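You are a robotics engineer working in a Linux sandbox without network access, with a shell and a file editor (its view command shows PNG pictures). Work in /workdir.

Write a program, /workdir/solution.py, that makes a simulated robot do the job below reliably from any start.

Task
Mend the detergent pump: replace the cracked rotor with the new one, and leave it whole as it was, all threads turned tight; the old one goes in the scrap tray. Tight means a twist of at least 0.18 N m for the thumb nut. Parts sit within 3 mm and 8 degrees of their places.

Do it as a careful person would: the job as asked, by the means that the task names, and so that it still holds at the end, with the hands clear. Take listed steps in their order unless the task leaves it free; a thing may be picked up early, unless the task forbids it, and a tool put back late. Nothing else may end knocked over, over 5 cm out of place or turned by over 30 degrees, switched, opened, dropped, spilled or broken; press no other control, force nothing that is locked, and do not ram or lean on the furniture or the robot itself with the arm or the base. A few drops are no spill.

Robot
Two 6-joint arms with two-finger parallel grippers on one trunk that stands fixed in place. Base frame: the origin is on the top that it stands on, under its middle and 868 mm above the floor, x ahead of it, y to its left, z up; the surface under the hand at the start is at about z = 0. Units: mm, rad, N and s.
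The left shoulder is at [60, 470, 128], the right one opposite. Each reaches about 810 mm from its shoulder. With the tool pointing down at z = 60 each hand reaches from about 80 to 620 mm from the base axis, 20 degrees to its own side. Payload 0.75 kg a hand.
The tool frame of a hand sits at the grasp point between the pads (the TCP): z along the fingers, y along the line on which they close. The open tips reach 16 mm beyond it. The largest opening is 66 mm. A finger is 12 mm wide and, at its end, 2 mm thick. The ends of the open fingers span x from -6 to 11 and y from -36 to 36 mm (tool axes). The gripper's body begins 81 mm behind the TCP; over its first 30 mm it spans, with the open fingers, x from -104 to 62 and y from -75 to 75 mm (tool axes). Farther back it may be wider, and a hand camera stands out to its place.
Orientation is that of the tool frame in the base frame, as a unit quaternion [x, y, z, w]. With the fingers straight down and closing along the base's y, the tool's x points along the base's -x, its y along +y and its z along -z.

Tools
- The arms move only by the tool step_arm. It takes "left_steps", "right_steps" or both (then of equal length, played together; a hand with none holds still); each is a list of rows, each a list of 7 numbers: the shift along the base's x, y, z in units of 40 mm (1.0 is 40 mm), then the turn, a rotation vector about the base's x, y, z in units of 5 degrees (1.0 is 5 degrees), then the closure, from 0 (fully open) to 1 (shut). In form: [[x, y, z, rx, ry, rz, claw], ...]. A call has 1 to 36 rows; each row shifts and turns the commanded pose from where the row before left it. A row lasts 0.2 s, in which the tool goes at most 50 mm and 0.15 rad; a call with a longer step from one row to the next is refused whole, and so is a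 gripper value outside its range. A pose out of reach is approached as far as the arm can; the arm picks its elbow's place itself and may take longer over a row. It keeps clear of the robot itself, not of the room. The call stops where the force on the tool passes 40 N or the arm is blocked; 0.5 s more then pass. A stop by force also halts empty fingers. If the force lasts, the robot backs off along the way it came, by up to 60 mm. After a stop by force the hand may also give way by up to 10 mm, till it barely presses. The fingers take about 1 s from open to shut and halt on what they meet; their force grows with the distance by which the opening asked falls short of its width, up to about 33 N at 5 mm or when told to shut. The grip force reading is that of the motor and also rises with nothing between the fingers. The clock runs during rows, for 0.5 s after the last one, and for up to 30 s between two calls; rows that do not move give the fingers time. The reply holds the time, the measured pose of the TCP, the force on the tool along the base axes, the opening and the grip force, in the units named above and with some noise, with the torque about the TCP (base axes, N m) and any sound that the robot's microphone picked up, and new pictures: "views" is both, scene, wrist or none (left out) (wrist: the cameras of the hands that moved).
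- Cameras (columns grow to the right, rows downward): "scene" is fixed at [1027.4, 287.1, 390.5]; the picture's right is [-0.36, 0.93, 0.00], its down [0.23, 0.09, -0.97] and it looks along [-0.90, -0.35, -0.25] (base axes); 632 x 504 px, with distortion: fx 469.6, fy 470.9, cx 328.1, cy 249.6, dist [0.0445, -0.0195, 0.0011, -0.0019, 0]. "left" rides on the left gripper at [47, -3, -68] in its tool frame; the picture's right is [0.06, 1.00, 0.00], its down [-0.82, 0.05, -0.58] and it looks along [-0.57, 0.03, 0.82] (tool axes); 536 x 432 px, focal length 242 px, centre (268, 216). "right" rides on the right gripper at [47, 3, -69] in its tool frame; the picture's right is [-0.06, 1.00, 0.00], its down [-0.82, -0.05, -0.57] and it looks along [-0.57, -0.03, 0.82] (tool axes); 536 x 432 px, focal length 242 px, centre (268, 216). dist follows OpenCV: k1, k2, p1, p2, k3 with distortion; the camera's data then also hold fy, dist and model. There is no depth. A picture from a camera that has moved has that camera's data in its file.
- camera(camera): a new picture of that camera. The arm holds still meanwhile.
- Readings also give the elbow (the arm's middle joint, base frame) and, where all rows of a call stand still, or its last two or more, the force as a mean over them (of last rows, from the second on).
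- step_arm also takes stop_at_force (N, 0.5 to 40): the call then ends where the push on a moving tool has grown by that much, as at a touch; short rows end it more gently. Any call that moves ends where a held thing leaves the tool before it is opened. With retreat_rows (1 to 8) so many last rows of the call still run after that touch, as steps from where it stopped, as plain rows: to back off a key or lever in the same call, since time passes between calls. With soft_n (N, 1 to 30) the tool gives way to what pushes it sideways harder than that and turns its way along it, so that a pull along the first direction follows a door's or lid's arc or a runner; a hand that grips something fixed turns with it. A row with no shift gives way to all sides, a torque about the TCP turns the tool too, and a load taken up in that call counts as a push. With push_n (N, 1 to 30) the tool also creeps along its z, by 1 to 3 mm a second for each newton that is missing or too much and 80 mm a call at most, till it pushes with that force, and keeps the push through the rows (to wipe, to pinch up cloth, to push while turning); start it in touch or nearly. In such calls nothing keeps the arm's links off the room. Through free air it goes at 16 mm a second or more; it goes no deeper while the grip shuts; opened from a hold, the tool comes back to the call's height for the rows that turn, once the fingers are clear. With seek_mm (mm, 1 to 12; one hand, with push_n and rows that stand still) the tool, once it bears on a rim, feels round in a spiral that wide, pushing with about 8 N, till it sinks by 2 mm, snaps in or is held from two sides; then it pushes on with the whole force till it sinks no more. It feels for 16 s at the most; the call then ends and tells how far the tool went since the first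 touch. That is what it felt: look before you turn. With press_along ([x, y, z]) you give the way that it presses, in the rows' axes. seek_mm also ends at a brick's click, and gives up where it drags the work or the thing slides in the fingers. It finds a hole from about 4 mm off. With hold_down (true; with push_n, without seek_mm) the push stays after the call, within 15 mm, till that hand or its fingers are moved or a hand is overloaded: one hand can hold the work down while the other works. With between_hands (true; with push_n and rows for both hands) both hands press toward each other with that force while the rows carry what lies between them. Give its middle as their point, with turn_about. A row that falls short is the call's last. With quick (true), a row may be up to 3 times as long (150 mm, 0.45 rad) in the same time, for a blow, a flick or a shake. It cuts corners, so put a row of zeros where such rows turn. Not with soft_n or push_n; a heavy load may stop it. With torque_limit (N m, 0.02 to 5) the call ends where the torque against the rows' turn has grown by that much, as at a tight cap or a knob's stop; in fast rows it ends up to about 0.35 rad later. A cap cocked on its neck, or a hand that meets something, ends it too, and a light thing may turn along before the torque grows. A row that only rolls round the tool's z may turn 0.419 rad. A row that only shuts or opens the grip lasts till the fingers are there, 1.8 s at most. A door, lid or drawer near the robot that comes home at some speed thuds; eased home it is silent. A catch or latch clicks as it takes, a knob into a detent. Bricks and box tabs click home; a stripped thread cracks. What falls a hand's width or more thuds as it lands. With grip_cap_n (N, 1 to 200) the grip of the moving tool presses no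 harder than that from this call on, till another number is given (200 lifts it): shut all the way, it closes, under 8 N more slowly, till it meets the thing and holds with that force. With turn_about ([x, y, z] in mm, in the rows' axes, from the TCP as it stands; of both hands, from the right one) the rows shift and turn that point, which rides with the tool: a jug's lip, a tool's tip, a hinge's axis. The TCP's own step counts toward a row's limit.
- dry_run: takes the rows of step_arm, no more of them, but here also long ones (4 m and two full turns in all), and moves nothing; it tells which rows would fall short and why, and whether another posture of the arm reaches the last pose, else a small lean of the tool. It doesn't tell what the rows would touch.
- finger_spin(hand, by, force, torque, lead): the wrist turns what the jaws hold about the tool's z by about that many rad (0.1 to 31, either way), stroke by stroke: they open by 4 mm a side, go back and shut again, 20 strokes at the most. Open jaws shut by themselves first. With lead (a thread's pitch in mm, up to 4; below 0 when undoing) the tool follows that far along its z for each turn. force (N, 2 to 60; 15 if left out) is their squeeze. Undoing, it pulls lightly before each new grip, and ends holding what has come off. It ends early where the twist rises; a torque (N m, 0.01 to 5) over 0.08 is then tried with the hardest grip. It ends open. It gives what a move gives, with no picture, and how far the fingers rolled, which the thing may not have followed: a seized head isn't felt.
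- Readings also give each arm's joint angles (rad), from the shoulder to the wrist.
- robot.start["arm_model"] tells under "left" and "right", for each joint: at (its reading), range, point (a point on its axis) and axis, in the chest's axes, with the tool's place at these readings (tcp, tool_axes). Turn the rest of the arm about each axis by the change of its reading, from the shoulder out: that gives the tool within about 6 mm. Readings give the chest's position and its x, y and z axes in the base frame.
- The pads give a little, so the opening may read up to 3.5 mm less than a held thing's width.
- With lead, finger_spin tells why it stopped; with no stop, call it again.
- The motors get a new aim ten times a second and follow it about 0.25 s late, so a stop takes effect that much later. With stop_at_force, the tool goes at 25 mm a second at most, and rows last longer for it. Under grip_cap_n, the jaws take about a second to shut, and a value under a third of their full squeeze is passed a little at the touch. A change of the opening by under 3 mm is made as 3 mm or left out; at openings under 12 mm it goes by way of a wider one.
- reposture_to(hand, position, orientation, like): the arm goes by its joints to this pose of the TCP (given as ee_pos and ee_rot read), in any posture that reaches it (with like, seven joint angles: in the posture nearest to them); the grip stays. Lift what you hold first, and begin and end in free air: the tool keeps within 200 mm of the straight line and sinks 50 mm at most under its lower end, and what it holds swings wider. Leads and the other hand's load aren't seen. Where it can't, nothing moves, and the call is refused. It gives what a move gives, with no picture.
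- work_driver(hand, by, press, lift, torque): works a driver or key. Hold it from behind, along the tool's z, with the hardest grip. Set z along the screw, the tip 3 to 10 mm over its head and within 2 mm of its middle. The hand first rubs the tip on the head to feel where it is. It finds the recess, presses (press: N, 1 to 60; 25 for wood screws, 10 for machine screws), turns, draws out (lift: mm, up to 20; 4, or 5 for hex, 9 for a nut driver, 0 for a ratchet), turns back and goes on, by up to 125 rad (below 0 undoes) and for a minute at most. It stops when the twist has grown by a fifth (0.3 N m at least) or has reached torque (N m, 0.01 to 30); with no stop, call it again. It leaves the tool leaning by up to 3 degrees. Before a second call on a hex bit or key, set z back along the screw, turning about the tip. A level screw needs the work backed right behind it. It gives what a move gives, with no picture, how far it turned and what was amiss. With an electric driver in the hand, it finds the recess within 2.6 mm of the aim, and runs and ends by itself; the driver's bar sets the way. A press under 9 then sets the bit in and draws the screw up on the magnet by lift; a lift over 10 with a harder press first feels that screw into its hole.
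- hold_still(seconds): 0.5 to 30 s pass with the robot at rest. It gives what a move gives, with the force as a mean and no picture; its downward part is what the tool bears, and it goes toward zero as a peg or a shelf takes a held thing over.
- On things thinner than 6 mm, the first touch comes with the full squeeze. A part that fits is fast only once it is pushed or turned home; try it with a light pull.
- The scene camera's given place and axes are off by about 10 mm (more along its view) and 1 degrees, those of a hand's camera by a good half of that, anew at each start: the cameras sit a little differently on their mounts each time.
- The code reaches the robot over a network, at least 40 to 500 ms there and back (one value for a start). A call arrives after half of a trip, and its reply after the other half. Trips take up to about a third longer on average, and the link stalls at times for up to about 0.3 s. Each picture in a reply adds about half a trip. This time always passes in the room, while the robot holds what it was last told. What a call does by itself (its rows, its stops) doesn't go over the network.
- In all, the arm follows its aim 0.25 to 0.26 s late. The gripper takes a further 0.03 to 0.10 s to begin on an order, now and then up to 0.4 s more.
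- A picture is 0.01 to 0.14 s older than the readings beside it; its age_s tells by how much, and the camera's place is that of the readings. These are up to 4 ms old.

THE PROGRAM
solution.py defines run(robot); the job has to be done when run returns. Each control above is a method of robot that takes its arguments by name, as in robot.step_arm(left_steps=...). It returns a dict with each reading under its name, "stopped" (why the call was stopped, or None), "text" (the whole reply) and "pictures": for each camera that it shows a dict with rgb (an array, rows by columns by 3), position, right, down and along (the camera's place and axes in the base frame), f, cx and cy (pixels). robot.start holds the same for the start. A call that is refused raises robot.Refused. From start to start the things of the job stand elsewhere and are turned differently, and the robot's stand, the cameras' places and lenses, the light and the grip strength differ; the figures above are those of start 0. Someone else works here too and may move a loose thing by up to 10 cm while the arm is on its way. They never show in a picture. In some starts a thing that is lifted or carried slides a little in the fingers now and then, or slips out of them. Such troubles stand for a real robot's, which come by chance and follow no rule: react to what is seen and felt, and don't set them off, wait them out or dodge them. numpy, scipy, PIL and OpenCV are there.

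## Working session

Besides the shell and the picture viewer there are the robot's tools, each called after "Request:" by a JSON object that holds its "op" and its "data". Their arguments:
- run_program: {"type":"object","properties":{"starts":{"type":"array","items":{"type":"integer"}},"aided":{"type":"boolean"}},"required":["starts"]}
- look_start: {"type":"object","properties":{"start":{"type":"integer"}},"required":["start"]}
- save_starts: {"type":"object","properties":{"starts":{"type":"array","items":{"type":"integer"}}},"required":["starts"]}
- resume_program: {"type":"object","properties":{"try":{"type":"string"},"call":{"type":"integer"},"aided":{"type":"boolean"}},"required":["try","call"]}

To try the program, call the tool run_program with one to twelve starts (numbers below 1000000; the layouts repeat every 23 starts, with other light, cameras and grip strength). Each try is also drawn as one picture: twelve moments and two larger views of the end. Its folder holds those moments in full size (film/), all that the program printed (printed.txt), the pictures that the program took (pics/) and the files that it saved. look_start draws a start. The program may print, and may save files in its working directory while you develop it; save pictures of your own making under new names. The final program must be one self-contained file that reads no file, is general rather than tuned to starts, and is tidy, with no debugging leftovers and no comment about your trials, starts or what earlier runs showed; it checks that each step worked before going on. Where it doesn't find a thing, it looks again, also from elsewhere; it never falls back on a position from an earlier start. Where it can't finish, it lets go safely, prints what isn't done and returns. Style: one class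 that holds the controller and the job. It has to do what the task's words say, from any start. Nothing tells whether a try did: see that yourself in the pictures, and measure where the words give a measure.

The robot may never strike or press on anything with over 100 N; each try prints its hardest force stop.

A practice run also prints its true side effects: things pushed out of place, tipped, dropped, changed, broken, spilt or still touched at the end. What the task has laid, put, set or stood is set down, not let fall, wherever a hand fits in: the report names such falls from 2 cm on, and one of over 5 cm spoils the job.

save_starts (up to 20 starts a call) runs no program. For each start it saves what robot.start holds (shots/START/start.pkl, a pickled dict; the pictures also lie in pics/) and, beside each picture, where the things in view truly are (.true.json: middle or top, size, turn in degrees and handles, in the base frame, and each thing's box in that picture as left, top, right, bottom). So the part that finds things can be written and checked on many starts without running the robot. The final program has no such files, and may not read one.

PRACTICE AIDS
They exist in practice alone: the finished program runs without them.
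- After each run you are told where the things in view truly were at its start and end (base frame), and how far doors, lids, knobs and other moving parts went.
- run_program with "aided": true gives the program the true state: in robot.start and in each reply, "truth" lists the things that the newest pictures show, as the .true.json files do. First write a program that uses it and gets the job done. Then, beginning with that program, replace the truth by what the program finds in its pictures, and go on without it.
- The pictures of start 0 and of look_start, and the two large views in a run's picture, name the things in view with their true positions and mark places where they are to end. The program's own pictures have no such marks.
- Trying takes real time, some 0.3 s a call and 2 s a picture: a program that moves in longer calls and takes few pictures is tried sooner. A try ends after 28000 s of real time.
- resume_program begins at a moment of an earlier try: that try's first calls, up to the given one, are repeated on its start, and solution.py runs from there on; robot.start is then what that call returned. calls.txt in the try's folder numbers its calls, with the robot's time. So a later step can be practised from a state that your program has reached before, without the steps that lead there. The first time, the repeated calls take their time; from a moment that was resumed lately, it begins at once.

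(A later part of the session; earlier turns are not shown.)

Request:
{"op": "run_program", "data": {"starts": [2,4,5,7,9,10,11,13,19,22], "aided": true}}

```text
start 2: the program ran to its end; ended at 768 s after 578 calls; force stops 0; side effects: none; picture: runs/014_start2/film.png
truly, at the start (base frame, mm): new rotor middle [342.0, 42.0, 14.0], turned -177.0 degrees; pump cover middle [320.0, 320.0, 69.0], turned -90.0 degrees; thumb nut middle [320.0, 362.0, 82.0], turned -90.0 degrees; thumb nut middle [320.0, 278.0, 82.0], turned -90.0 degrees; cracked rotor middle [320.0, 320.0, 64.0], turned -90.0 degrees; scrap tray top [380.0, 201.0, 4.0], turned -175.0 degrees; large wooden board middle [604.0, -313.0, 6.0], turned -90.0 degrees; scrap tray middle [380.0, 201.0, 13.0], turned -175.0 degrees; fork middle [590.0, -171.0, 25.0], turned 68.0 degrees; red stop button middle [559.0, 387.0, 68.0], slid to -0.0 (shut 0.0, open 4.0); green wash button middle [559.0, 429.0, 68.0], slid to -0.0 (shut 0.0, open 4.0); fork middle [641.0, -152.0, 22.0], turned 144.0 degrees; belt switch middle [559.0, 485.0, 73.0], turned to 0.0 degrees (shut 0.0, open 50.0)
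truly, at the end (base frame, mm): new rotor middle [320.0, 320.0, 64.0], turned -90.0 degrees; pump cover middle [320.0, 320.0, 69.0], turned -90.0 degrees; thumb nut middle [320.0, 362.0, 82.0], turned 139.0 degrees; thumb nut middle [320.0, 278.0, 82.0], turned 117.0 degrees; cracked rotor middle [380.0, 201.0, 18.0], turned -84.0 degrees; scrap tray top [380.0, 201.0, 4.0], turned -175.0 degrees; scrap tray middle [380.0, 201.0, 13.0], turned -175.0 degrees; red stop button middle [559.0, 387.0, 68.0], slid to -0.0 (shut 0.0, open 4.0); green wash button middle [559.0, 429.0, 68.0], slid to -0.0 (shut 0.0, open 4.0); large wooden board middle [604.0, -313.0, 6.0], turned -90.0 degrees; belt switch middle [559.0, 485.0, 73.0], turned to 0.0 degrees (shut 0.0, open 50.0); main switch middle [559.0, 546.0, 73.0], turned to 0.0 degrees (shut 0.0, open 90.0); fork middle [590.0, -171.0, 25.0], turned 68.0 degrees; fork middle [641.0, -152.0, 22.0], turned 144.0 degrees
truly, parts that move: red stop button slides from 0 (shut) to 4 (open) mm: -0 at the start, -0 to -0 on the way, -0 at the end; green wash button slides from 0 (shut) to 4 (open) mm: -0 at the start, -0 to -0 on the way, -0 at the end; belt switch turns from 0 (shut) to 50 (open) degrees: 0 at the start, 0 to 0 on the way, 0 at the end; main switch turns from 0 (shut) to 90 (open) degrees: 0 at the start, 0 to 0 on the way, 0 at the end
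422 570s fit_nut: the hand met something

start 4: the program ran to its end; ended at 1033 s after 564 calls; force stops 0; side effects: none; picture: runs/014_start4/film.png
truly, at the start (base frame, mm): new rotor middle [250.0, 60.0, 14.0], turned -118.0 degrees; pump cover middle [270.0, 220.0, 69.0], turned -90.0 degrees; thumb nut middle [270.0, 262.0, 82.0], turned -90.0 degrees; thumb nut middle [270.0, 178.0, 82.0], turned -90.0 degrees; cracked rotor middle [270.0, 220.0, 64.0], turned -90.0 degrees; scrap tray top [260.0, 390.0, 4.0], turned -90.0 degrees; scrap tray middle [260.0, 390.0, 13.0], turned -90.0 degrees; belt switch middle [509.0, 385.0, 73.0], turned to 0.0 degrees (shut 0.0, open 50.0); large wooden board middle [554.0, -413.0, 6.0], turned -90.0 degrees; main switch middle [509.0, 446.0, 73.0], turned to 0.0 degrees (shut 0.0, open 90.0); green wash button middle [509.0, 329.0, 68.0], slid to -0.0 (shut 0.0, open 4.0); red stop button middle [509.0, 287.0, 68.0], slid to -0.0 (shut 0.0, open 4.0); fork middle [540.0, -271.0, 25.0], turned 68.0 degrees; fork middle [591.0, -252.0, 22.0], turned 144.0 degrees
truly, at the end (base frame, mm): new rotor middle [270.0, 220.0, 64.0], turned -90.0 degrees; pump cover middle [270.0, 221.0, 69.0], turned -90.0 degrees; thumb nut middle [270.0, 262.0, 82.0], turned -157.0 degrees; thumb nut middle [270.0, 178.0, 82.0], turned 160.0 degrees; cracked rotor middle [258.0, 390.0, 18.0], turned 89.0 degrees; large wooden board middle [554.0, -413.0, 6.0], turned -90.0 degrees; scrap tray middle [260.0, 390.0, 13.0], turned -90.0 degrees; red stop button middle [509.0, 287.0, 68.0], slid to -0.0 (shut 0.0, open 4.0); green wash button middle [509.0, 329.0, 68.0], slid to -0.0 (shut 0.0, open 4.0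); fork middle [540.0, -271.0, 25.0], turned 68.0 degrees; belt switch middle [509.0, 385.0, 73.0], turned to 0.0 degrees (shut 0.0, open 50.0); fork middle [591.0, -252.0, 22.0], turned 144.0 degrees
truly, parts that move: belt switch turns from 0 (shut) to 50 (open) degrees: 0 at the start, 0 to 0 on the way, 0 at the end; main switch turns from 0 (shut) to 90 (open) degrees: 0 at the start, 0 to 0 on the way, 0 at the end; green wash button slides from 0 (shut) to 4 (open) mm: -0 at the start, -0 to -0 on the way, -0 at the end; red stop button slides from 0 (shut) to 4 (open) mm: -0 at the start, -0 to -0 on the way, -0 at the end

start 5: the program ran to its end; ended at 916 s after 629 calls; force stops 1, the hardest at 55 N; side effects: none; picture: runs/014_start5/film.png
truly, at the start (base frame, mm): new rotor middle [219.0, 187.0, 14.0], turned 76.0 degrees; pump cover middle [320.0, 220.0, 69.0], turned -90.0 degrees; thumb nut middle [320.0, 262.0, 82.0], turned -90.0 degrees; thumb nut middle [320.0, 178.0, 82.0], turned -90.0 degrees; cracked rotor middle [320.0, 220.0, 64.0], turned -90.0 degrees; scrap tray top [418.0, 266.0, 4.0], turned 177.0 degrees; large wooden board middle [604.0, -413.0, 6.0], turned -90.0 degrees; fork middle [590.0, -271.0, 25.0], turned 68.0 degrees; scrap tray middle [418.0, 266.0, 13.0], turned 177.0 degrees; belt switch middle [559.0, 385.0, 73.0], turned to 0.0 degrees (shut 0.0, open 50.0); green wash button middle [559.0, 329.0, 68.0], slid to -0.0 (shut 0.0, open 4.0); red stop button middle [559.0, 287.0, 68.0], slid to -0.0 (shut 0.0, open 4.0); main switch middle [559.0, 446.0, 73.0], turned to 0.0 degrees (shut 0.0, open 90.0); fork middle [641.0, -252.0, 22.0], turned 144.0 degrees
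truly, at the end (base frame, mm): new rotor middle [320.0, 220.0, 64.0], turned 90.0 degrees; pump cover middle [319.0, 221.0, 69.0], turned -90.0 degrees; thumb nut middle [320.0, 262.0, 82.0], turned -4.0 degrees; thumb nut middle [320.0, 178.0, 82.0], turned -155.0 degrees; cracked rotor middle [418.0, 267.0, 18.0], turned 148.0 degrees; scrap tray top [417.0, 267.0, 4.0], turned 177.0 degrees; scrap tray middle [417.0, 267.0, 13.0], turned 177.0 degrees; large wooden board middle [604.0, -413.0, 6.0], turned -90.0 degrees; red stop button middle [559.0, 287.0, 68.0], slid to -0.0 (shut 0.0, open 4.0); green wash button middle [559.0, 329.0, 68.0], slid to -0.0 (shut 0.0, open 4.0); belt switch middle [559.0, 385.0, 73.0], turned to 0.0 degrees (shut 0.0, open 50.0); fork middle [590.0, -271.0, 25.0], turned 68.0 degrees; fork middle [641.0, -252.0, 22.0], turned 144.0 degrees
truly, parts that move: belt switch turns from 0 (shut) to 50 (open) degrees: 0 at the start, 0 to 0 on the way, 0 at the end; green wash button slides from 0 (shut) to 4 (open) mm: -0 at the start, -0 to -0 on the way, -0 at the end; red stop button slides from 0 (shut) to 4 (open) mm: -0 at the start, -0 to -0 on the way, -0 at the end; main switch turns from 0 (shut) to 90 (open) degrees: 0 at the start, 0 to 0 on the way, 0 at the end
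264 398s fit_rotor: the arm was stopped: stopped in row 5 (left hand): the held 
330 478s fit_cover: the arm was stopped: stopped in row 1 (left hand): the held 
351 514s fit_cover: the cover was not found
475 700s fit_nut: the arm was stopped: stopped in row 8 (left hand): the force

start 7: the program ran to its end; ended at 806 s after 556 calls; force stops 2, the hardest at 67 N; side effects: none; picture: runs/014_start7/film.png
truly, at the start (base frame, mm): new rotor middle [253.0, 294.0, 14.0], turned -74.0 degrees; pump cover middle [170.0, 270.0, 69.0], turned -90.0 degrees; thumb nut middle [170.0, 312.0, 82.0], turned -90.0 degrees; thumb nut middle [170.0, 228.0, 82.0], turned -90.0 degrees; cracked rotor middle [170.0, 270.0, 64.0], turned -90.0 degrees; scrap tray top [103.0, 146.0, 4.0], turned 171.0 degrees; large wooden board middle [454.0, -363.0, 6.0], turned -90.0 degrees; belt switch middle [409.0, 435.0, 73.0], turned to 0.0 degrees (shut 0.0, open 50.0); main switch middle [409.0, 496.0, 73.0], turned to 0.0 degrees (shut 0.0, open 90.0); green wash button middle [409.0, 379.0, 68.0], slid to -0.0 (shut 0.0, open 4.0); red stop button middle [409.0, 337.0, 68.0], slid to -0.0 (shut 0.0, open 4.0); fork middle [440.0, -221.0, 25.0], turned 68.0 degrees; fork middle [491.0, -202.0, 22.0], turned 144.0 degrees
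truly, at the end (base frame, mm): new rotor middle [170.0, 270.0, 64.0], turned -90.0 degrees; pump cover middle [169.0, 271.0, 69.0], turned -90.0 degrees; thumb nut middle [170.0, 312.0, 82.0], turned 125.0 degrees; thumb nut middle [170.0, 228.0, 82.0], turned -169.0 degrees; cracked rotor middle [104.0, 147.0, 18.0], turned -99.0 degrees; scrap tray top [103.0, 146.0, 4.0], turned 171.0 degrees; large wooden board middle [454.0, -363.0, 6.0], turned -90.0 degrees; scrap tray middle [103.0, 146.0, 13.0], turned 171.0 degrees; red stop button middle [409.0, 337.0, 68.0], slid to -0.0 (shut 0.0, open 4.0); green wash button middle [409.0, 379.0, 68.0], slid to -0.0 (shut 0.0, open 4.0); fork middle [440.0, -221.0, 25.0], turned 68.0 degrees; belt switch middle [409.0, 435.0, 73.0], turned to 0.0 degrees (shut 0.0, open 50.0); fork middle [491.0, -202.0, 22.0], turned 144.0 degrees; main switch middle [409.0, 496.0, 73.0], turned to 0.0 degrees (shut 0.0, open 90.0)
truly, parts that move: belt switch turns from 0 (shut) to 50 (open) degrees: 0 at the start, 0 to 0 on the way, 0 at the end; main switch turns from 0 (shut) to 90 (open) degrees: 0 at the start, 0 to 0 on the way, 0 at the end; green wash button slides from 0 (shut) to 4 (open) mm: -0 at the start, -0 to -0 on the way, -0 at the end; red stop button slides from 0 (shut) to 4 (open) mm: -0 at the start, -0 to -0 on the way, -0 at the end
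403 586s fit_nut: the arm was stopped: stopped in row 8 (left hand): the force

start 9: the program ran to its end; ended at 430 s after 260 calls; force stops 0; side effects: head cover is still touched; picture: runs/014_start9/film.png
truly, at the start (base frame, mm): new rotor middle [181.0, 102.0, 14.0], turned -171.0 degrees; pump cover middle [270.0, 220.0, 69.0], turned -90.0 degrees; thumb nut middle [270.0, 262.0, 82.0], turned -90.0 degrees; thumb nut middle [270.0, 178.0, 82.0], turned -90.0 degrees; cracked rotor middle [270.0, 220.0, 64.0], turned -90.0 degrees; scrap tray top [359.0, 232.0, 4.0], turned 94.0 degrees; large wooden board middle [554.0, -413.0, 6.0], turned -90.0 degrees; fork middle [540.0, -271.0, 25.0], turned 68.0 degrees; fork middle [591.0, -252.0, 22.0], turned 144.0 degrees; scrap tray middle [359.0, 232.0, 13.0], turned 94.0 degrees; belt switch middle [509.0, 385.0, 73.0], turned to 0.0 degrees (shut 0.0, open 50.0); green wash button middle [509.0, 329.0, 68.0], slid to -0.0 (shut 0.0, open 4.0); red stop button middle [509.0, 287.0, 68.0], slid to -0.0 (shut 0.0, open 4.0); main switch middle [509.0, 446.0, 73.0], turned to 0.0 degrees (shut 0.0, open 90.0)
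truly, at the end (base frame, mm): new rotor middle [181.0, 102.0, 14.0], turned -171.0 degrees; pump cover middle [270.0, 264.0, 69.0], turned -31.0 degrees; thumb nut middle [166.0, 285.0, 8.0], turned 7.0 degrees; thumb nut middle [164.0, 224.0, 8.0], turned 103.0 degrees; cracked rotor middle [270.0, 220.0, 64.0], turned -90.0 degrees; scrap tray top [359.0, 232.0, 4.0], turned 94.0 degrees; scrap tray middle [359.0, 232.0, 13.0], turned 94.0 degrees; red stop button middle [509.0, 287.0, 68.0], slid to -0.0 (shut 0.0, open 4.0); large wooden board middle [554.0, -413.0, 6.0], turned -90.0 degrees; green wash button middle [509.0, 329.0, 68.0], slid to -0.0 (shut 0.0, open 4.0); fork middle [540.0, -271.0, 25.0], turned 68.0 degrees; main switch middle [509.0, 446.0, 73.0], turned to 0.0 degrees (shut 0.0, open 90.0); fork middle [591.0, -252.0, 22.0], turned 144.0 degrees
truly, parts that move: belt switch turns from 0 (shut) to 50 (open) degrees: 0 at the start, 0 to 0 on the way, 0 at the end; green wash button slides from 0 (shut) to 4 (open) mm: -0 at the start, -0 to -0 on the way, -0 at the end; red stop button slides from 0 (shut) to 4 (open) mm: -0 at the start, -0 to -0 on the way, -0 at the end; main switch turns from 0 (shut) to 90 (open) degrees: 0 at the start, 0 to 0 on the way, 0 at the end
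210 353s remove_cover: the arm was stopped: stopped in row 9 (left hand): the held 
234 393s remove_cover: the cover was not found
242 406s scrap_rotor: the hand met something
248 414s scrap_rotor: the hand met something
254 422s scrap_rotor: the hand met something
260 430s scrap_rotor: the hand met something
Not done: put the cracked rotor in the tray; fit the new rotor; fit the cover; tighten the first nut; tighten the second nut (the hand met something).

start 10: the program ran to its end; ended at 75 s after 48 calls; force stops 0; side effects: head cover is still touched; picture: runs/014_start10/film.png
truly, at the start (base frame, mm): new rotor middle [409.0, 5.0, 14.0], turned -25.0 degrees; pump cover middle [320.0, 220.0, 69.0], turned -90.0 degrees; thumb nut middle [320.0, 262.0, 82.0], turned -90.0 degrees; thumb nut middle [320.0, 178.0, 82.0], turned -90.0 degrees; cracked rotor middle [320.0, 220.0, 64.0], turned -90.0 degrees; scrap tray top [310.0, 390.0, 4.0], turned -90.0 degrees; large wooden board middle [604.0, -413.0, 6.0], turned -90.0 degrees; scrap tray middle [310.0, 390.0, 13.0], turned -90.0 degrees; main switch middle [559.0, 446.0, 73.0], turned to 0.0 degrees (shut 0.0, open 90.0); belt switch middle [559.0, 385.0, 73.0], turned to 0.0 degrees (shut 0.0, open 50.0); fork middle [590.0, -271.0, 25.0], turned 68.0 degrees; green wash button middle [559.0, 329.0, 68.0], slid to -0.0 (shut 0.0, open 4.0); red stop button middle [559.0, 287.0, 68.0], slid to -0.0 (shut 0.0, open 4.0); fork middle [641.0, -252.0, 22.0], turned 144.0 degrees
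truly, at the end (base frame, mm): new rotor middle [409.0, 5.0, 14.0], turned -25.0 degrees; pump cover middle [320.0, 220.0, 69.0], turned -90.0 degrees; thumb nut middle [320.0, 262.0, 82.0], turned -90.0 degrees; thumb nut middle [320.0, 178.0, 82.0], turned -90.0 degrees; cracked rotor middle [320.0, 220.0, 64.0], turned -90.0 degrees; scrap tray top [310.0, 390.0, 4.0], turned -90.0 degrees; scrap tray middle [310.0, 390.0, 13.0], turned -90.0 degrees; red stop button middle [559.0, 287.0, 68.0], slid to -0.0 (shut 0.0, open 4.0); green wash button middle [559.0, 329.0, 68.0], slid to -0.0 (shut 0.0, open 4.0); large wooden board middle [604.0, -413.0, 6.0], turned -90.0 degrees; belt switch middle [559.0, 385.0, 73.0], turned to 0.0 degrees (shut 0.0, open 50.0); fork middle [590.0, -271.0, 25.0], turned 68.0 degrees; main switch middle [559.0, 446.0, 73.0], turned to 0.0 degrees (shut 0.0, open 90.0); fork middle [641.0, -252.0, 22.0], turned 144.0 degrees
truly, parts that move: main switch turns from 0 (shut) to 90 (open) degrees: 0 at the start, 0 to 0 on the way, 0 at the end; belt switch turns from 0 (shut) to 50 (open) degrees: 0 at the start, 0 to 0 on the way, 0 at the end; green wash button slides from 0 (shut) to 4 (open) mm: -0 at the start, -0 to -0 on the way, -0 at the end; red stop button slides from 0 (shut) to 4 (open) mm: -0 at the start, -0 to -0 on the way, -0 at the end
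29 42s remove_nut: the hand met something
36 54s remove_nut: the hand met something
42 64s remove_nut: the hand met something
48 75s remove_nut: the hand met something
Not done: take off the first nut; take off the second nut; take off the cover; put the cracked rotor in the tray; fit the new rotor; fit the cover; tighten the first nut; tighten the second nut (the hand met something).

start 11: the program ran to its end; ended at 885 s after 572 calls; force stops 1, the hardest at 51 N; side effects: none; picture: runs/014_start11/film.png
truly, at the start (base frame, mm): new rotor middle [488.0, 85.0, 14.0], turned 2.0 degrees; pump cover middle [320.0, 220.0, 69.0], turned -90.0 degrees; thumb nut middle [320.0, 262.0, 82.0], turned -90.0 degrees; thumb nut middle [320.0, 178.0, 82.0], turned -90.0 degrees; cracked rotor middle [320.0, 220.0, 64.0], turned -90.0 degrees; scrap tray top [381.0, 335.0, 4.0], turned -53.0 degrees; large wooden board middle [604.0, -413.0, 6.0], turned -90.0 degrees; fork middle [590.0, -271.0, 25.0], turned 68.0 degrees; fork middle [641.0, -252.0, 22.0], turned 144.0 degrees; scrap tray middle [381.0, 335.0, 13.0], turned -53.0 degrees; belt switch middle [559.0, 385.0, 73.0], turned to 0.0 degrees (shut 0.0, open 50.0); green wash button middle [559.0, 329.0, 68.0], slid to -0.0 (shut 0.0, open 4.0); red stop button middle [559.0, 287.0, 68.0], slid to -0.0 (shut 0.0, open 4.0)
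truly, at the end (base frame, mm): new rotor middle [320.0, 220.0, 64.0], turned 90.0 degrees; pump cover middle [319.0, 220.0, 69.0], turned -90.0 degrees; thumb nut middle [320.0, 262.0, 82.0], turned 23.0 degrees; thumb nut middle [320.0, 178.0, 82.0], turned 173.0 degrees; cracked rotor middle [382.0, 336.0, 18.0], turned -142.0 degrees; scrap tray top [381.0, 335.0, 4.0], turned -53.0 degrees; scrap tray middle [381.0, 335.0, 13.0], turned -53.0 degrees; large wooden board middle [604.0, -413.0, 6.0], turned -90.0 degrees; red stop button middle [559.0, 287.0, 68.0], slid to -0.0 (shut 0.0, open 4.0); green wash button middle [559.0, 329.0, 68.0], slid to -0.0 (shut 0.0, open 4.0); belt switch middle [559.0, 385.0, 73.0], turned to 0.0 degrees (shut 0.0, open 50.0); fork middle [590.0, -271.0, 25.0], turned 68.0 degrees; main switch middle [559.0, 446.0, 73.0], turned to 0.0 degrees (shut 0.0, open 90.0); fork middle [641.0, -252.0, 22.0], turned 144.0 degrees
truly, parts that move: belt switch turns from 0 (shut) to 50 (open) degrees: 0 at the start, 0 to 0 on the way, 0 at the end; green wash button slides from 0 (shut) to 4 (open) mm: -0 at the start, -0 to -0 on the way, -0 at the end; red stop button slides from 0 (shut) to 4 (open) mm: -0 at the start, -0 to -0 on the way, -0 at the end; main switch turns from 0 (shut) to 90 (open) degrees: 0 at the start, 0 to 0 on the way, 0 at the end
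297 464s fit_cover: the cover has been moved
422 659s fit_nut: the arm was stopped: stopped in row 7 (left hand): the force

start 13: the program ran to its end; ended at 843 s after 559 calls; force stops 0; side effects: none; picture: runs/014_start13/film.png
truly, at the start (base frame, mm): new rotor middle [330.0, 114.0, 14.0], turned 147.0 degrees; pump cover middle [270.0, 270.0, 69.0], turned -90.0 degrees; thumb nut middle [270.0, 312.0, 82.0], turned -90.0 degrees; thumb nut middle [270.0, 228.0, 82.0], turned -90.0 degrees; cracked rotor middle [270.0, 270.0, 64.0], turned -90.0 degrees; scrap tray top [213.0, 143.0, 4.0], turned -98.0 degrees; large wooden board middle [554.0, -363.0, 6.0], turned -90.0 degrees; red stop button middle [509.0, 337.0, 68.0], slid to -0.0 (shut 0.0, open 4.0); green wash button middle [509.0, 379.0, 68.0], slid to -0.0 (shut 0.0, open 4.0); belt switch middle [509.0, 435.0, 73.0], turned to 0.0 degrees (shut 0.0, open 50.0); fork middle [540.0, -221.0, 25.0], turned 68.0 degrees; main switch middle [509.0, 496.0, 73.0], turned to 0.0 degrees (shut 0.0, open 90.0); scrap tray middle [213.0, 143.0, 13.0], turned -98.0 degrees; fork middle [591.0, -202.0, 22.0], turned 144.0 degrees
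truly, at the end (base frame, mm): new rotor middle [270.0, 270.0, 64.0], turned 90.0 degrees; pump cover middle [270.0, 270.0, 69.0], turned -90.0 degrees; thumb nut middle [270.0, 312.0, 82.0], turned -164.0 degrees; thumb nut middle [270.0, 228.0, 82.0], turned 20.0 degrees; cracked rotor middle [212.0, 143.0, 18.0], turned 172.0 degrees; scrap tray top [213.0, 143.0, 4.0], turned -98.0 degrees; scrap tray middle [213.0, 143.0, 13.0], turned -98.0 degrees; large wooden board middle [554.0, -363.0, 6.0], turned -90.0 degrees; green wash button middle [509.0, 379.0, 68.0], slid to -0.0 (shut 0.0, open 4.0); belt switch middle [509.0, 435.0, 73.0], turned to 0.0 degrees (shut 0.0, open 50.0); fork middle [540.0, -221.0, 25.0], turned 68.0 degrees; fork middle [591.0, -202.0, 22.0], turned 144.0 degrees
truly, parts that move: red stop button slides from 0 (shut) to 4 (open) mm: -0 at the start, -0 to -0 on the way, -0 at the end; green wash button slides from 0 (shut) to 4 (open) mm: -0 at the start, -0 to -0 on the way, -0 at the end; belt switch turns from 0 (shut) to 50 (open) degrees: 0 at the start, 0 to 0 on the way, 0 at the end; main switch turns from 0 (shut) to 90 (open) degrees: 0 at the start, 0 to 0 on the way, 0 at the end

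start 19: the program ran to its end; ended at 824 s after 569 calls; force stops 0; side effects: none; picture: runs/014_start19/film.png
truly, at the start (base frame, mm): new rotor middle [226.0, -49.0, 14.0], turned 112.0 degrees; pump cover middle [270.0, 220.0, 69.0], turned -90.0 degrees; thumb nut middle [270.0, 262.0, 82.0], turned -90.0 degrees; thumb nut middle [270.0, 178.0, 82.0], turned -90.0 degrees; cracked rotor middle [270.0, 220.0, 64.0], turned -90.0 degrees; scrap tray top [217.0, 340.0, 4.0], turned 4.0 degrees; large wooden board middle [554.0, -413.0, 6.0], turned -90.0 degrees; fork middle [540.0, -271.0, 25.0], turned 68.0 degrees; scrap tray middle [217.0, 340.0, 13.0], turned 4.0 degrees; fork middle [591.0, -252.0, 22.0], turned 144.0 degrees; red stop button middle [509.0, 287.0, 68.0], slid to -0.0 (shut 0.0, open 4.0); green wash button middle [509.0, 329.0, 68.0], slid to -0.0 (shut 0.0, open 4.0); belt switch middle [509.0, 385.0, 73.0], turned to 0.0 degrees (shut 0.0, open 50.0); main switch middle [509.0, 446.0, 73.0], turned to 0.0 degrees (shut 0.0, open 90.0)
truly, at the end (base frame, mm): new rotor middle [270.0, 220.0, 64.0], turned 90.0 degrees; pump cover middle [269.0, 221.0, 69.0], turned -90.0 degrees; thumb nut middle [498.0, 243.0, 13.0], turned -138.0 degrees; thumb nut middle [270.0, 178.0, 87.0], turned 127.0 degrees; cracked rotor middle [217.0, 341.0, 18.0], turned -27.0 degrees; large wooden board middle [554.0, -413.0, 6.0], turned -90.0 degrees; fork middle [540.0, -271.0, 25.0], turned 68.0 degrees; fork middle [591.0, -252.0, 22.0], turned 144.0 degrees; scrap tray middle [218.0, 340.0, 13.0], turned 4.0 degrees
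truly, parts that move: red stop button slides from 0 (shut) to 4 (open) mm: -0 at the start, -0 to -0 on the way, -0 at the end; green wash button slides from 0 (shut) to 4 (open) mm: -0 at the start, -0 to -0 on the way, -0 at the end; belt switch turns from 0 (shut) to 50 (open) degrees: 0 at the start, 0 to 0 on the way, 0 at the end; main switch turns from 0 (shut) to 90 (open) degrees: 0 at the start, 0 to 0 on the way, 0 at the end
399 552s fit_nut: the arm was stopped: stopped in row 4 (left hand): the held 
453 635s fit_nut: the second nut was not found
513 733s fit_nut: the second nut was not found
569 824s fit_nut: the second nut was not found
Not done: tighten the second nut (the second nut was not found).

start 22: the program ran to its end; ended at 492 s after 354 calls; force stops 0; side effects: none; picture: runs/014_start22/film.png
truly, at the start (base frame, mm): new rotor middle [141.0, 272.0, 14.0], turned 150.0 degrees; pump cover middle [220.0, 220.0, 69.0], turned -90.0 degrees; thumb nut middle [220.0, 262.0, 82.0], turned -90.0 degrees; thumb nut middle [220.0, 178.0, 82.0], turned -90.0 degrees; cracked rotor middle [220.0, 220.0, 64.0], turned -90.0 degrees; scrap tray top [125.0, 73.0, 4.0], turned -5.0 degrees; large wooden board middle [504.0, -413.0, 6.0], turned -90.0 degrees; fork middle [490.0, -271.0, 25.0], turned 68.0 degrees; belt switch middle [459.0, 385.0, 73.0], turned to 0.0 degrees (shut 0.0, open 50.0); green wash button middle [459.0, 329.0, 68.0], slid to -0.0 (shut 0.0, open 4.0); red stop button middle [459.0, 287.0, 68.0], slid to -0.0 (shut 0.0, open 4.0); main switch middle [459.0, 446.0, 73.0], turned to 0.0 degrees (shut 0.0, open 90.0); fork middle [541.0, -252.0, 22.0], turned 144.0 degrees; scrap tray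 middle [125.0, 73.0, 13.0], turned -5.0 degrees
truly, at the end (base frame, mm): new rotor middle [220.0, 220.0, 64.0], turned 90.0 degrees; pump cover middle [100.0, 199.0, 5.0], turned -99.0 degrees; thumb nut middle [324.0, 160.0, 8.0], turned -46.0 degrees; thumb nut middle [326.0, 221.0, 8.0], turned -65.0 degrees; cracked rotor middle [125.0, 73.0, 18.0], turned 145.0 degrees; scrap tray top [125.0, 73.0, 4.0], turned -5.0 degrees; large wooden board middle [504.0, -413.0, 6.0], turned -90.0 degrees; scrap tray middle [125.0, 73.0, 13.0], turned -5.0 degrees; fork middle [490.0, -271.0, 25.0], turned 68.0 degrees; fork middle [541.0, -252.0, 22.0], turned 144.0 degrees
truly, parts that move: belt switch turns from 0 (shut) to 50 (open) degrees: 0 at the start, 0 to 0 on the way, 0 at the end; green wash button slides from 0 (shut) to 4 (open) mm: -0 at the start, -0 to -0 on the way, -0 at the end; red stop button slides from 0 (shut) to 4 (open) mm: -0 at the start, -0 to -0 on the way, -0 at the end; main switch turns from 0 (shut) to 90 (open) degrees: 0 at the start, 0 to 0 on the way, 0 at the end
300 412s fit_cover: the arm was stopped: stopped in row 12 (left hand): the held
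318 439s fit_cover: the cover was not found
336 466s fit_cover: the cover was not found
354 492s fit_cover: the cover was not found
Not done: fit the cover; tighten the first nut; tighten the second nut (the cover was not found).
```

```bash
cd /workdir/runs && for s in 2 4 5 7 11 13; do echo == $s; grep -E "yaw|final nut" 014_start$s/notes.txt | cut -c1-120; done
```

```text
== 2
 441  594.3    yaw -0.08 0.19 [37.0, 117.0]
 444  597.1    yaw -0.19 0.13 [37.0, 117.0]
 447  600.0    yaw -0.28 0.3 [37.0, 117.0]
 450  602.8 final nut height 0.45
 551  741.3    yaw -0.08 0.31 [148.0, 117.0]
 554  744.1    yaw -0.18 0.29 [146.0, 117.0]
 557  747.0    yaw -0.29 0.24 [145.0, 117.0]
 560  750.0    yaw -0.39 0.08 [144.0, 117.0]
 563  752.9    yaw -0.49 0.21 [144.0, 117.0]
 566  755.7    yaw -0.58 0.28 [144.0, 117.0]
 569  758.6    yaw -0.68 0.39 [141.0, 117.0]
 572  761.4    yaw -0.78 0.41 [139.0, 117.0]
 575  764.1 final nut height 1.07
== 4
 429  794.8    yaw -0.08 0.06 [-56.0, 162.0]
 432  799.3    yaw -0.18 0.15 [-56.0, 161.0]
 435  803.6    yaw -0.28 0.22 [-56.0, 160.0]
 438  807.7 final nut height 0.97
 537  993.3    yaw -0.08 0.27 [-150.0, 160.0]
 540  997.6    yaw -0.19 0.28 [-154.0, 160.0]
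 543 1001.9    yaw -0.29 0.3 [-155.0, 160.0]
 546 1006.2    yaw -0.39 0.23 [-155.0, 160.0]
 549 1010.6    yaw -0.49 0.21 [-156.0, 160.0]
 552 1014.9    yaw -0.6 0. [-156.0, 160.0]
 555 1019.2    yaw -0.69 0.24 [-156.0, 160.0]
 558 1023.6    yaw -0.79 0.3 [-157.0, 160.0]
 561 1028.0 final nut height 1.35
== 5
 496  726.0    yaw -0.08 0.29 [-63.0, -152.0]
 499  729.3    yaw -0.18 0.35 [-63.0, -155.0]
 502  732.5    yaw -0.29 0.24 [-63.0, -155.0]
 505  735.6 final nut height 0.75
 602  885.6    yaw -0.08 0.29 [15.0, -155.0]
 605  888.8    yaw -0.18 0.27 [13.0, -155.0]
 608  892.2    yaw -0.28 0.25 [10.0, -155.0]
 611  895.6    yaw -0.38 0.3 [10.0, -155.0]
 614  898.8    yaw -0.48 0.3 [9.0, -155.0]
 617  902.1    yaw -0.58 0.37 [6.0, -155.0]
 620  905.3    yaw -0.69 0.41 [1.0, -155.0]
 623  908.5    yaw -0.79 0.45 [-4.0, -155.0]
 626  911.6 final nut height 1.01
== 7
 422  610.0    yaw -0.08 0.34 [12.0, -166.0]
 425  613.1    yaw -0.19 0.33 [12.0, -168.0]
 428  616.2    yaw -0.29 0.26 [12.0, -169.0]
 431  619.5 final nut height 1.08
 529  776.6    yaw -0.09 0.21 [135.0, -169.0]
 532  779.7    yaw -0.19 0.22 [134.0, -169.0]
 535  782.8    yaw -0.28 0.38 [130.0, -169.0]
 538  786.0    yaw -0.39 0.35 [128.0, -169.0]
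 541  789.1    yaw -0.48 0.33 [127.0, -169.0]
 544  792.3    yaw -0.6 0.29 [126.0, -169.0]
 547  795.4    yaw -0.69 0.24 [126.0, -169.0]
 550  798.5    yaw -0.8 0.28 [125.0, -169.0]
 553  802.0 final nut height 1.69
== 11
 441  686.3    yaw -0.09 0.26 [-62.0, 176.0]
 444  689.7    yaw -0.18 0.34 [-62.0, 174.0]
 447  693.2    yaw -0.29 0.3 [-62.0, 173.0]
 450  696.4 final nut height 0.25
 545  853.1    yaw -0.1 0.21 [34.0, 173.0]
 548  856.8    yaw -0.18 0.29 [32.0, 173.0]
 551  860.2    yaw -0.29 0.3 [27.0, 173.0]
 554  863.7    yaw -0.39 0.31 [25.0, 173.0]
 557  867.1    yaw -0.5 0.12 [25.0, 173.0]
 560  870.6    yaw -0.59 0.22 [24.0, 173.0]
 563  874.2    yaw -0.68 0.24 [24.0, 173.0]
 566  877.6    yaw -0.79 0.24 [23.0, 173.0]
 569  880.9 final nut height 1.32
== 13
 424  642.7    yaw -0.08 0.19 [-58.0, 25.0]
 427  646.0    yaw -0.19 0.24 [-58.0, 23.0]
 430  649.4    yaw -0.28 0.35 [-58.0, 20.0]
 433  652.6 final nut height 0.85
 532  811.4    yaw -0.09 0.23 [-158.0, 20.0]
 535  814.7    yaw -0.19 0.21 [-158.0, 20.0]
 538  818.3    yaw -0.29 0.09 [-158.0, 20.0]
 541  821.9    yaw -0.39 0.28 [-159.0, 20.0]
 544  825.3    yaw -0.48 0.33 [-161.0, 20.0]
 547  828.7    yaw -0.58 0.35 [-163.0, 20.0]
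 550  832.1    yaw -0.69 0.28 [-163.0, 20.0]
 553  835.4    yaw -0.8 0.22 [-164.0, 20.0]
 556  838.8 final nut height 1.48
```

```bash
cd /workdir/runs && for s in 2 5 7 9 11 19 22; do echo == $s; grep -E "!!" 014_start$s/notes.txt | grep -v -i "torque" | cut -c1-330; done; sed -n 1,60p 014_start10/notes.txt | grep -v measure | cut -c1-220
```

```text
== 2
 419  566.8    !! ['stopped in row 24 (left hand): the held thing left the tool; the commanded pose is now the measured one']
 431  584.5    !! ['stopped in row 14 (left hand): the held thing left the tool; the commanded pose is now the measured one']
 541  731.3    !! ['stopped in row 12 (left hand): the held thing left the tool; the commanded pose is now the measured one']
== 5
 264  397.8    !! ['stopped in row 5 (left hand): the held thing left the tool; the commanded pose is now the measured one']
 330  477.9    !! ['stopped in row 1 (left hand): the held thing left the tool; the commanded pose is now the measured one']
 472  695.0    !! ['stopped in row 30 (left hand): the held thing left the tool; the commanded pose is now the measured one']
 475  699.6    !! ['stopped in row 8 (left hand): the force on the tool passed its limit at 55 N (the readings are from after the stop); the commanded pose is now the measured one']
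 486  715.5    !! ['stopped in row 13 (left hand): the held thing left the tool; the commanded pose is now the measured one']
 592  874.5    !! ['stopped in row 16 (left hand): the held thing left the tool; the commanded pose is now the measured one']
== 7
 400  581.3    !! ['stopped in row 30 (left hand): the held thing left the tool; the commanded pose is now the measured one']
 403  585.7    !! ['stopped in row 8 (left hand): the force on the tool passed its limit at 67 N (the readings are from after the stop); the commanded pose is now the measured one']
 412  599.1    !! ['stopped in row 12 (left hand): the held thing left the tool; the commanded pose is now the measured one']
 519  765.8    !! ['stopped in row 16 (left hand): the force on the tool passed its limit at 46 N (the readings are from after the stop); the commanded pose is now the measured one']
== 9
 210  353.0    !! ['stopped in row 9 (left hand): the held thing left the tool; the commanded pose is now the measured one']
== 11
 419  654.7    !! ['stopped in row 28 (left hand): the held thing left the tool; the commanded pose is now the measured one']
 422  659.3    !! ['stopped in row 7 (left hand): the force on the tool passed its limit at 51 N (the readings are from after the stop); the commanded pose is now the measured one']
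 431  674.7    !! ['stopped in row 15 (left hand): the held thing left the tool; the commanded pose is now the measured one']
 535  841.5    !! ['stopped in row 13 (left hand): the held thing left the tool; the commanded pose is now the measured one']
== 19
 399  551.9    !! ['heard: thud', 'stopped in row 4 (left hand): the held thing left the tool; the commanded pose is now the measured one']
== 22
 300  412.4    !! ['stopped in row 12 (left hand): the held thing left the tool; the commanded pose is now the measured one']
   0    0.0 STEP survey
   1    1.9       move [236.68 293.22 270.    -0.    -0.   -45.  ] miss [-0.88 -0.62  1.4 ] [-0.55 -0.14  0.23] lag [ -1.56 -12.09  10.91   2.13 -17.68  -1.11] F [1.7, -1.7, 2.3]
   2    2.6 camera [ 0.86 -6.6  -4.95] [ 0.34  0.15 -1.37] 0.89
   2    2.6 spot [(36, 0.23), (45, 0.28), (38, 0.23), (40, 0.26), (48, 0.29), (59, 0.36), (113, 0.62), (118, 0.65), (50, 0.29), (46, 0.26), (52, 0.3), (43, 0.27)]
   3    5.1       move [318.57 206.36 185.    -0.    -0.   -45.55] miss [-1.47  2.34 -3.3 ] [ 0.48  0.55 -0.1 ] lag [ -1.67  -8.77  10.93  -0.94 -15.86  -4.01] F [-1.9, 1.4, -0.3]
   4    6.0 camera [ 0.89 -6.61 -4.95] [ 0.32  0.12 -1.35] 0.89
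   4    6.0 spot [(59, 0.19), (55, 0.18), (52, 0.18), (62, 0.24), (53, 0.18), (49, 0.17), (268, 0.95), (269, 0.95), (62, 0.2), (49, 0.17), (49, 0.16), (53, 0.17)]
   5    7.6       move [ 27.11  22.14 190.    -0.    -0.   -50.76] miss [ 2.59  2.75 -0.13] [ 0.54 -0.21  0.34] lag [ -0.41  -9.34   4.95  -0.94 -16.87  -1.62] F [2.8, -1.0, 0.3]
   6    8.4     pump 283 0.98 err [-0.57 -0.23  9.05] [ 7.1  -0.45 -7.13] hand [ 27.85  22.31 187.05   0.08  -0.3  -57.86]
   7    9.4       move [ 54.89  72.02 200.    -0.    -0.   -43.65] miss [-0.99 -0.48 -3.25] [ 0.18  0.26 -0.27] lag [  2.72 -11.13   7.25   4.87 -19.27  -3.59] F [-2.3, 1.2, -0.8]
   8   10.2     pump 230 0.91 err [-1.44 -1.66  9.56] [ 6.31  0.02 -7.06] hand [ 52.41  70.   198.76  -0.62   1.   -43.81]
   9   12.4       move [-69.38 -58.19 200.    -0.    -0.   -43.67] miss [-4.82  2.68  1.26] [-0.16  0.03  0.01] lag [  1.21 -12.89   2.91   4.88 -16.39  -1.55] F [-1.4, 2.3, -0.8]
  10   13.2     pump 146 0.6 err [ 2.8   2.61 10.6 ] [ 6.87 -0.68 -6.72] hand [-67.18 -55.26 201.3    0.59  -0.81 -43.26]
  11   15.4       move [  3.37   9.42 160.     0.    -0.    70.31] miss [ 3.35 -1.56  1.4 ] [-0.52  0.01  0.21] lag [ -2.95  -3.89  -6.09   4.29 -15.51  -5.67] F [0.4, 0.2, 1.5]
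  12   16.2     pump 96 0.28 err [-0.04  1.03 10.66] [ 5.11  0.93 -7.92] hand [  3.87   7.09 160.26  -1.99   1.6   69.4 ]
  13   19.1       move [  -9.33   -3.61  160.     -0.      0.   -158.87] miss [-0.33  0.06 -0.15] [-0.03 -0.28 -0.11] lag [  1.03  -7.42   0.59   0.1  -15.1   -2.8 ] F [3.0, -2.5, -0.1]
  14   19.8     pump 311 0.95 err [ 2.   -3.03  8.85] [ 5.75 -0.38 -7.42] hand [  -9.08   -7.25  158.25   -1.07    0.18 -159.64]
  14   19.8 surveyed [311.3  207.28] -1.8 mount [-0.41 -7.78 -5.7 ] [-0.35  1.17 -1.65] const [ 0.   -0.    9.65] [ 5.81 -0.28 -7.03]
  15   22.3       move [-11.6   11.38 260.    -0.    -0.   -44.47] miss [ 2.24 -0.94 -1.55] [-0.08  0.23  0.38] lag [ -0.5   -5.68  -1.78   2.36 -15.1   -3.87] F [0.6, -0.1, -1.2]
  16   23.0     pump 217 0.94 err [1.03 1.62 9.81] [ 6.02 -0.25 -6.79] hand [-10.44  15.12 261.01   0.44   0.07 -43.57]
  17   25.0       move [ 27.39 148.69 150.    -0.    -0.   -20.28] miss [-0.   -0.92  6.61] [-0.27 -1.   -0.31] lag [  2.49 -10.6    0.46  -0.24 -13.54  -4.66] F [0.5, -0.4, 0.9]
  18   25.8     pump 26 0.14 err [-0.    0.4   9.78] [ 5.83 -0.26 -6.99] hand [ 26.53 146.23 150.48  -0.23  -0.1  -20.75]
  18   25.8 found tray [ -1.59 173.56  -2.82   0.    -0.   -89.2 ]
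  19   27.7       move [-11.6   11.38 260.    -0.    -0.   -44.47] miss [ 0.16 -1.97 -4.62] [ 0.6   0.46 -0.25] lag [ -0.57  -1.6    3.41   2.06 -15.77  -6.51] F [-1.5, 1.5, -1.2]
  20   28.4     pump 220 0.94 err [ 0.71  1.87 10.03] [ 5.93 -0.31 -6.7 ] hand [-11.13  11.05 257.13   0.6    0.58 -44.43]
  21   30.8       move [  74.46 -200.61  150.     -0.     -0.    -53.74] miss [-1.21  0.84 -8.07] [1.27 0.53 0.04] lag [ -3.    -9.32   3.14   2.38 -15.53  -5.78] F [-2.9, 3.8, -2.0]
  22   31.6     pump 0 0. err [0.08 0.21 9.69] [ 5.82 -0.29 -6.99] hand [  74.77 -205.73  143.59   -0.11    0.26  -53.9 ]
  22   31.6 found new rotor [  96.16 -214.54   -0.03   -0.      0.     63.04]
  22   31.6 STEP remove_nut first nut
  23   34.5       move [-108.24    5.34  220.     -0.     -0.    -58.76] miss [ 1.5  -1.    2.39] [-1.27 -0.46 -0.22] lag [ -4.08 -18.32   6.79   3.92 -23.08  -6.85] F [0.8, -1.4, 0.6]
  24   35.3     pump 22 0.11 err [0.78 0.41 9.96] [ 5.84 -0.36 -6.97] hand [-107.7     7.26  221.56   -0.22   -0.27  -58.89]
  24   35.3     bare 99.71 1.02
  24   35.3 spot for first nut [-105.    0.    0.   -0.    0.   -0.]
  26   37.4     fingers 44 -> 43.9 0.
  27   40.5       move [  0.   -42.   122.    -0.     0.   144.47] miss [-1.87  2.32  0.45] [ 0.06  0.24 -0.57] lag [ -1.59 -12.04   4.88   2.43 -14.08  -2.07] F [-1.5, 1.5, -0.3]
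  28   41.3     pump 106 0.4 err [-1.19 -0.35  8.05] [ 5.76 -0.31 -7.26] hand [ -2.22 -40.51 120.65  -0.04   0.08 144.35]
  29   42.3       move [  0.  -42.   94.   -0.    0.  144.9] miss [ 0.82 -1.19  8.45] [-0.82 -0.47  0.49] lag [ -0.5   -7.44  -0.32   0.53 -15.56   5.84] F [-2.1, 3.9, 16.4]
  29   42.3 FAILED remove_nut the hand met something
  30   43.5       move [  0.86 -43.17 135.    -0.81  -0.5  145.38] miss [-0.1   0.9  -2.25] [0.33 0.21 0.49] lag [ -0.5   -7.44  -0.32   0.53 -15.56   5.84] F [-0.3, -0.2, -1.3]
  30   43.5 STEP remove_nut first nut
  31   46.9       move [-108.24    5.34  220.     -0.     -0.    -58.76] miss [ 1.52 -1.71  2.95] [-0.36 -0.13  0.33] lag [ -0.5   -9.96  -1.46   0.67 -16.1    1.67] F [3.0, -1.9, 1.7]
  32   47.7     pump 27 0.15 err [0.68 0.1  9.84] [ 5.83 -0.36 -7.01] hand [-105.91    4.31  223.14   -0.24   -0.28  -58.42]
  32   47.7     bare 100. 1.02
  32   47.7 spot for first nut [-105.    0.    0.   -0.    0.   -0.]
```

```bash
cd /workdir/runs && awk '$1>=396 && $1<=415' 014_start7/notes.txt | cut -c1-260; echo; awk '$1>=515 && $1<=527' 014_start7/notes.txt | cut -c1-260
```

```text
 396  570.3     pump 202 0.72 err [-0.54  0.84 -0.77] [-0.53 -0.8  -1.05] hand [ -0.49 -42.42  94.93  -0.19   0.12  98.19]
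 396  570.3     measure first nut [  0.24 -42.22  75.44   0.02   0.01  -0.  ] 53 0.88
 397  571.3       move [  0.   -42.    95.44  -0.     0.    98.33] miss [ 0.81 -0.52  0.3 ] [-0.08 -0.28  0.19] lag [ -2.48  13.71   8.41  -3.72 -40.45   0.62] F [0.6, 1.7, -1.6]
 399  573.5     fingers 0 -> 24.5 22.4
 399  573.5   nut first nut height 1.44 [-1.05  0.   21.09]
 400  581.3    !! ['stopped in row 30 (left hand): the held thing left the tool; the commanded pose is now the measured one']
 400  581.3   turned -5.7 of -5.7 T [0.01, 0.01, -0.02] F [0.8, -0.6, 2.2] w 5. [ 10.84 -53.6   96.93  -2.64  -1.61 132.54]
 402  583.6     fingers 44 -> 43.7 0.1
 403  585.7    !! ['stopped in row 8 (left hand): the force on the tool passed its limit at 67 N (the readings are from after the stop); the commanded pose is now the measured one']
 403  585.7 FAILED fit_nut the arm was stopped: stopped in row 8 (left hand): the force on the tool passed its limit at 67 N (the readings are from after the stop); the commanded pose is now the measured one
 404  587.0       move [ 27.82 -24.91 135.     1.45  -3.17 -95.78] miss [ 0.7  -2.1  -1.07] [ 0.23  0.32 -1.28] lag [ -2.48  13.71   9.11  -1.17 -39.18  -3.09] F [1.1, -0.3, -2.2]
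 404  587.0 STEP fit_nut first nut
 405  589.8       move [  0.   -42.   122.    -0.     0.    98.26] miss [ 0.31 -1.52 -1.57] [ 0.   -0.19 -0.64] lag [ -2.48   6.69  13.48  -3.14 -39.37   5.91] F [0.9, -0.5, 1.7]
 406  590.7     pump 219 0.82 err [-0.53  0.46 -0.76] [-0.53 -0.81 -1.02] hand [ -0.07 -43.3  120.14   0.24  -0.12  97.64]
 407  591.9       move [  0.   -42.    94.53  -0.     0.    98.4 ] miss [-0.48  1.7   0.31] [-0.09 -0.13 -0.18] lag [ -4.69   2.99  13.67  -1.19 -35.01   9.72] F [-0.1, -0.2, 0.7]
 408  592.7     pump 206 0.73 err [-0.54  0.36 -0.85] [-0.47 -0.83 -1.05] hand [ -0.81 -39.91  93.45   0.21  -0.06  98.03]
 408  592.7     measure first nut [  0.24 -42.3   74.86   0.03   0.02  -0.  ] 56 0.92
 409  593.7       move [  0.   -42.    94.86  -0.     0.    98.44] miss [ 0.41 -0.1  -0.22] [ 0.13  0.02 -0.34] lag [ -4.69   7.69   9.71  -0.23 -34.29  11.21] F [-1.1, 1.4, 0.0]
 411  595.9     fingers 0 -> 24.2 23.1
 411  595.9   nut first nut height 0.86 [-0.18  0.   19.88]
 412  599.1    !! ['stopped in row 12 (left hand): the held thing left the tool; the commanded pose is now the measured one']
 412  599.1   turned -1.96 of -5.7 T [-0.01, -0.04, -0.04] F [-0.3, 0.4, 2.5] w 0. [-18.54 -37.41  92.95   1.59   2.35 -15.26]
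 414  601.5     fingers 44 -> 43.8 0.
 415  602.9       move [  0.   -42.    94.55  -0.     0.   -64.85] miss [ 1.61 -0.2  -1.61] [ 0.28 -0.09  0.53] lag [ -4.23   6.09  10.81   0.21 -35.09  15.02] F [-0.3, 1.2, -0.9]

 515  758.9     pump 169 0.79 err [ 1.48  0.83 -0.57] [-0.09 -0.31 -0.87] hand [ -0.51  42.47  95.23   0.04  -0.13 108.32]
 515  758.9     measure second nut [ 0.57 41.93 73.99  0.02  0.03  0.  ] 48 0.8
 516  759.9       move [  0.    42.    93.99  -0.     0.   108.5 ] miss [-0.81  0.48 -0.57] [ 0.41  0.17 -0.18] lag [ -0.43   9.6    8.4   -3.09 -29.55  12.07] F [-0.7, 0.6, 0.2]
 518  762.1     fingers 0 -> 25. 22.2
 518  762.1   nut second nut height -0.01 [ 0.58  0.   19.83]
 519  765.8    !! ['stopped in row 16 (left hand): the force on the tool passed its limit at 46 N (the readings are from after the stop); the commanded pose is now the measured one']
 519  765.8   turned -2.47 of -5.7 T [0.01, -0.01, 0.04] F [-1.2, 5.0, 2.6] w 0. [-14.35  54.22  92.23   2.96   2.58 -34.23]
 521  768.5     fingers 44 -> 43.6 0.1
 522  769.6       move [  0.    42.    93.6    0.     0.   -54.79] miss [ 0.29 -3.02 -1.57] [-0.43  0.52 -0.47] lag [ -2.6    7.43   8.4   -2.09 -32.16  11.41] F [-0.9, 0.4, -0.5]
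 523  770.4     pump 170 0.66 err [1.24 0.36 0.47] [-0.1  -0.64 -0.92] hand [  0.69  38.82  94.37  -0.6   -0.12 -55.31]
 523  770.4     measure second nut [ 0.02 42.15 75.54 -0.02 -0.01 -0.  ] 52 0.84
 524  771.4       move [ -0.    42.    95.54   0.     0.   -54.3 ] miss [ 0.15 -1.49  0.53] [-0.4  -0.22 -0.24] lag [ -0.05  -0.01  10.17  -9.88 -25.94  20.41] F [0.1, -1.7, -0.5]
 526  773.6     fingers 0 -> 24.5 32.6
 526  773.6   nut second nut height 1.54 [ 0.67  0.   20.73]
 527  774.7   turned -0.04 of -0.05 T [-0.11, 0.0, 0.16] F [-0.1, 2.8, 4.4] w 24.2 [  0.25  41.81  96.27   0.02  -0.18 -56.48]
```

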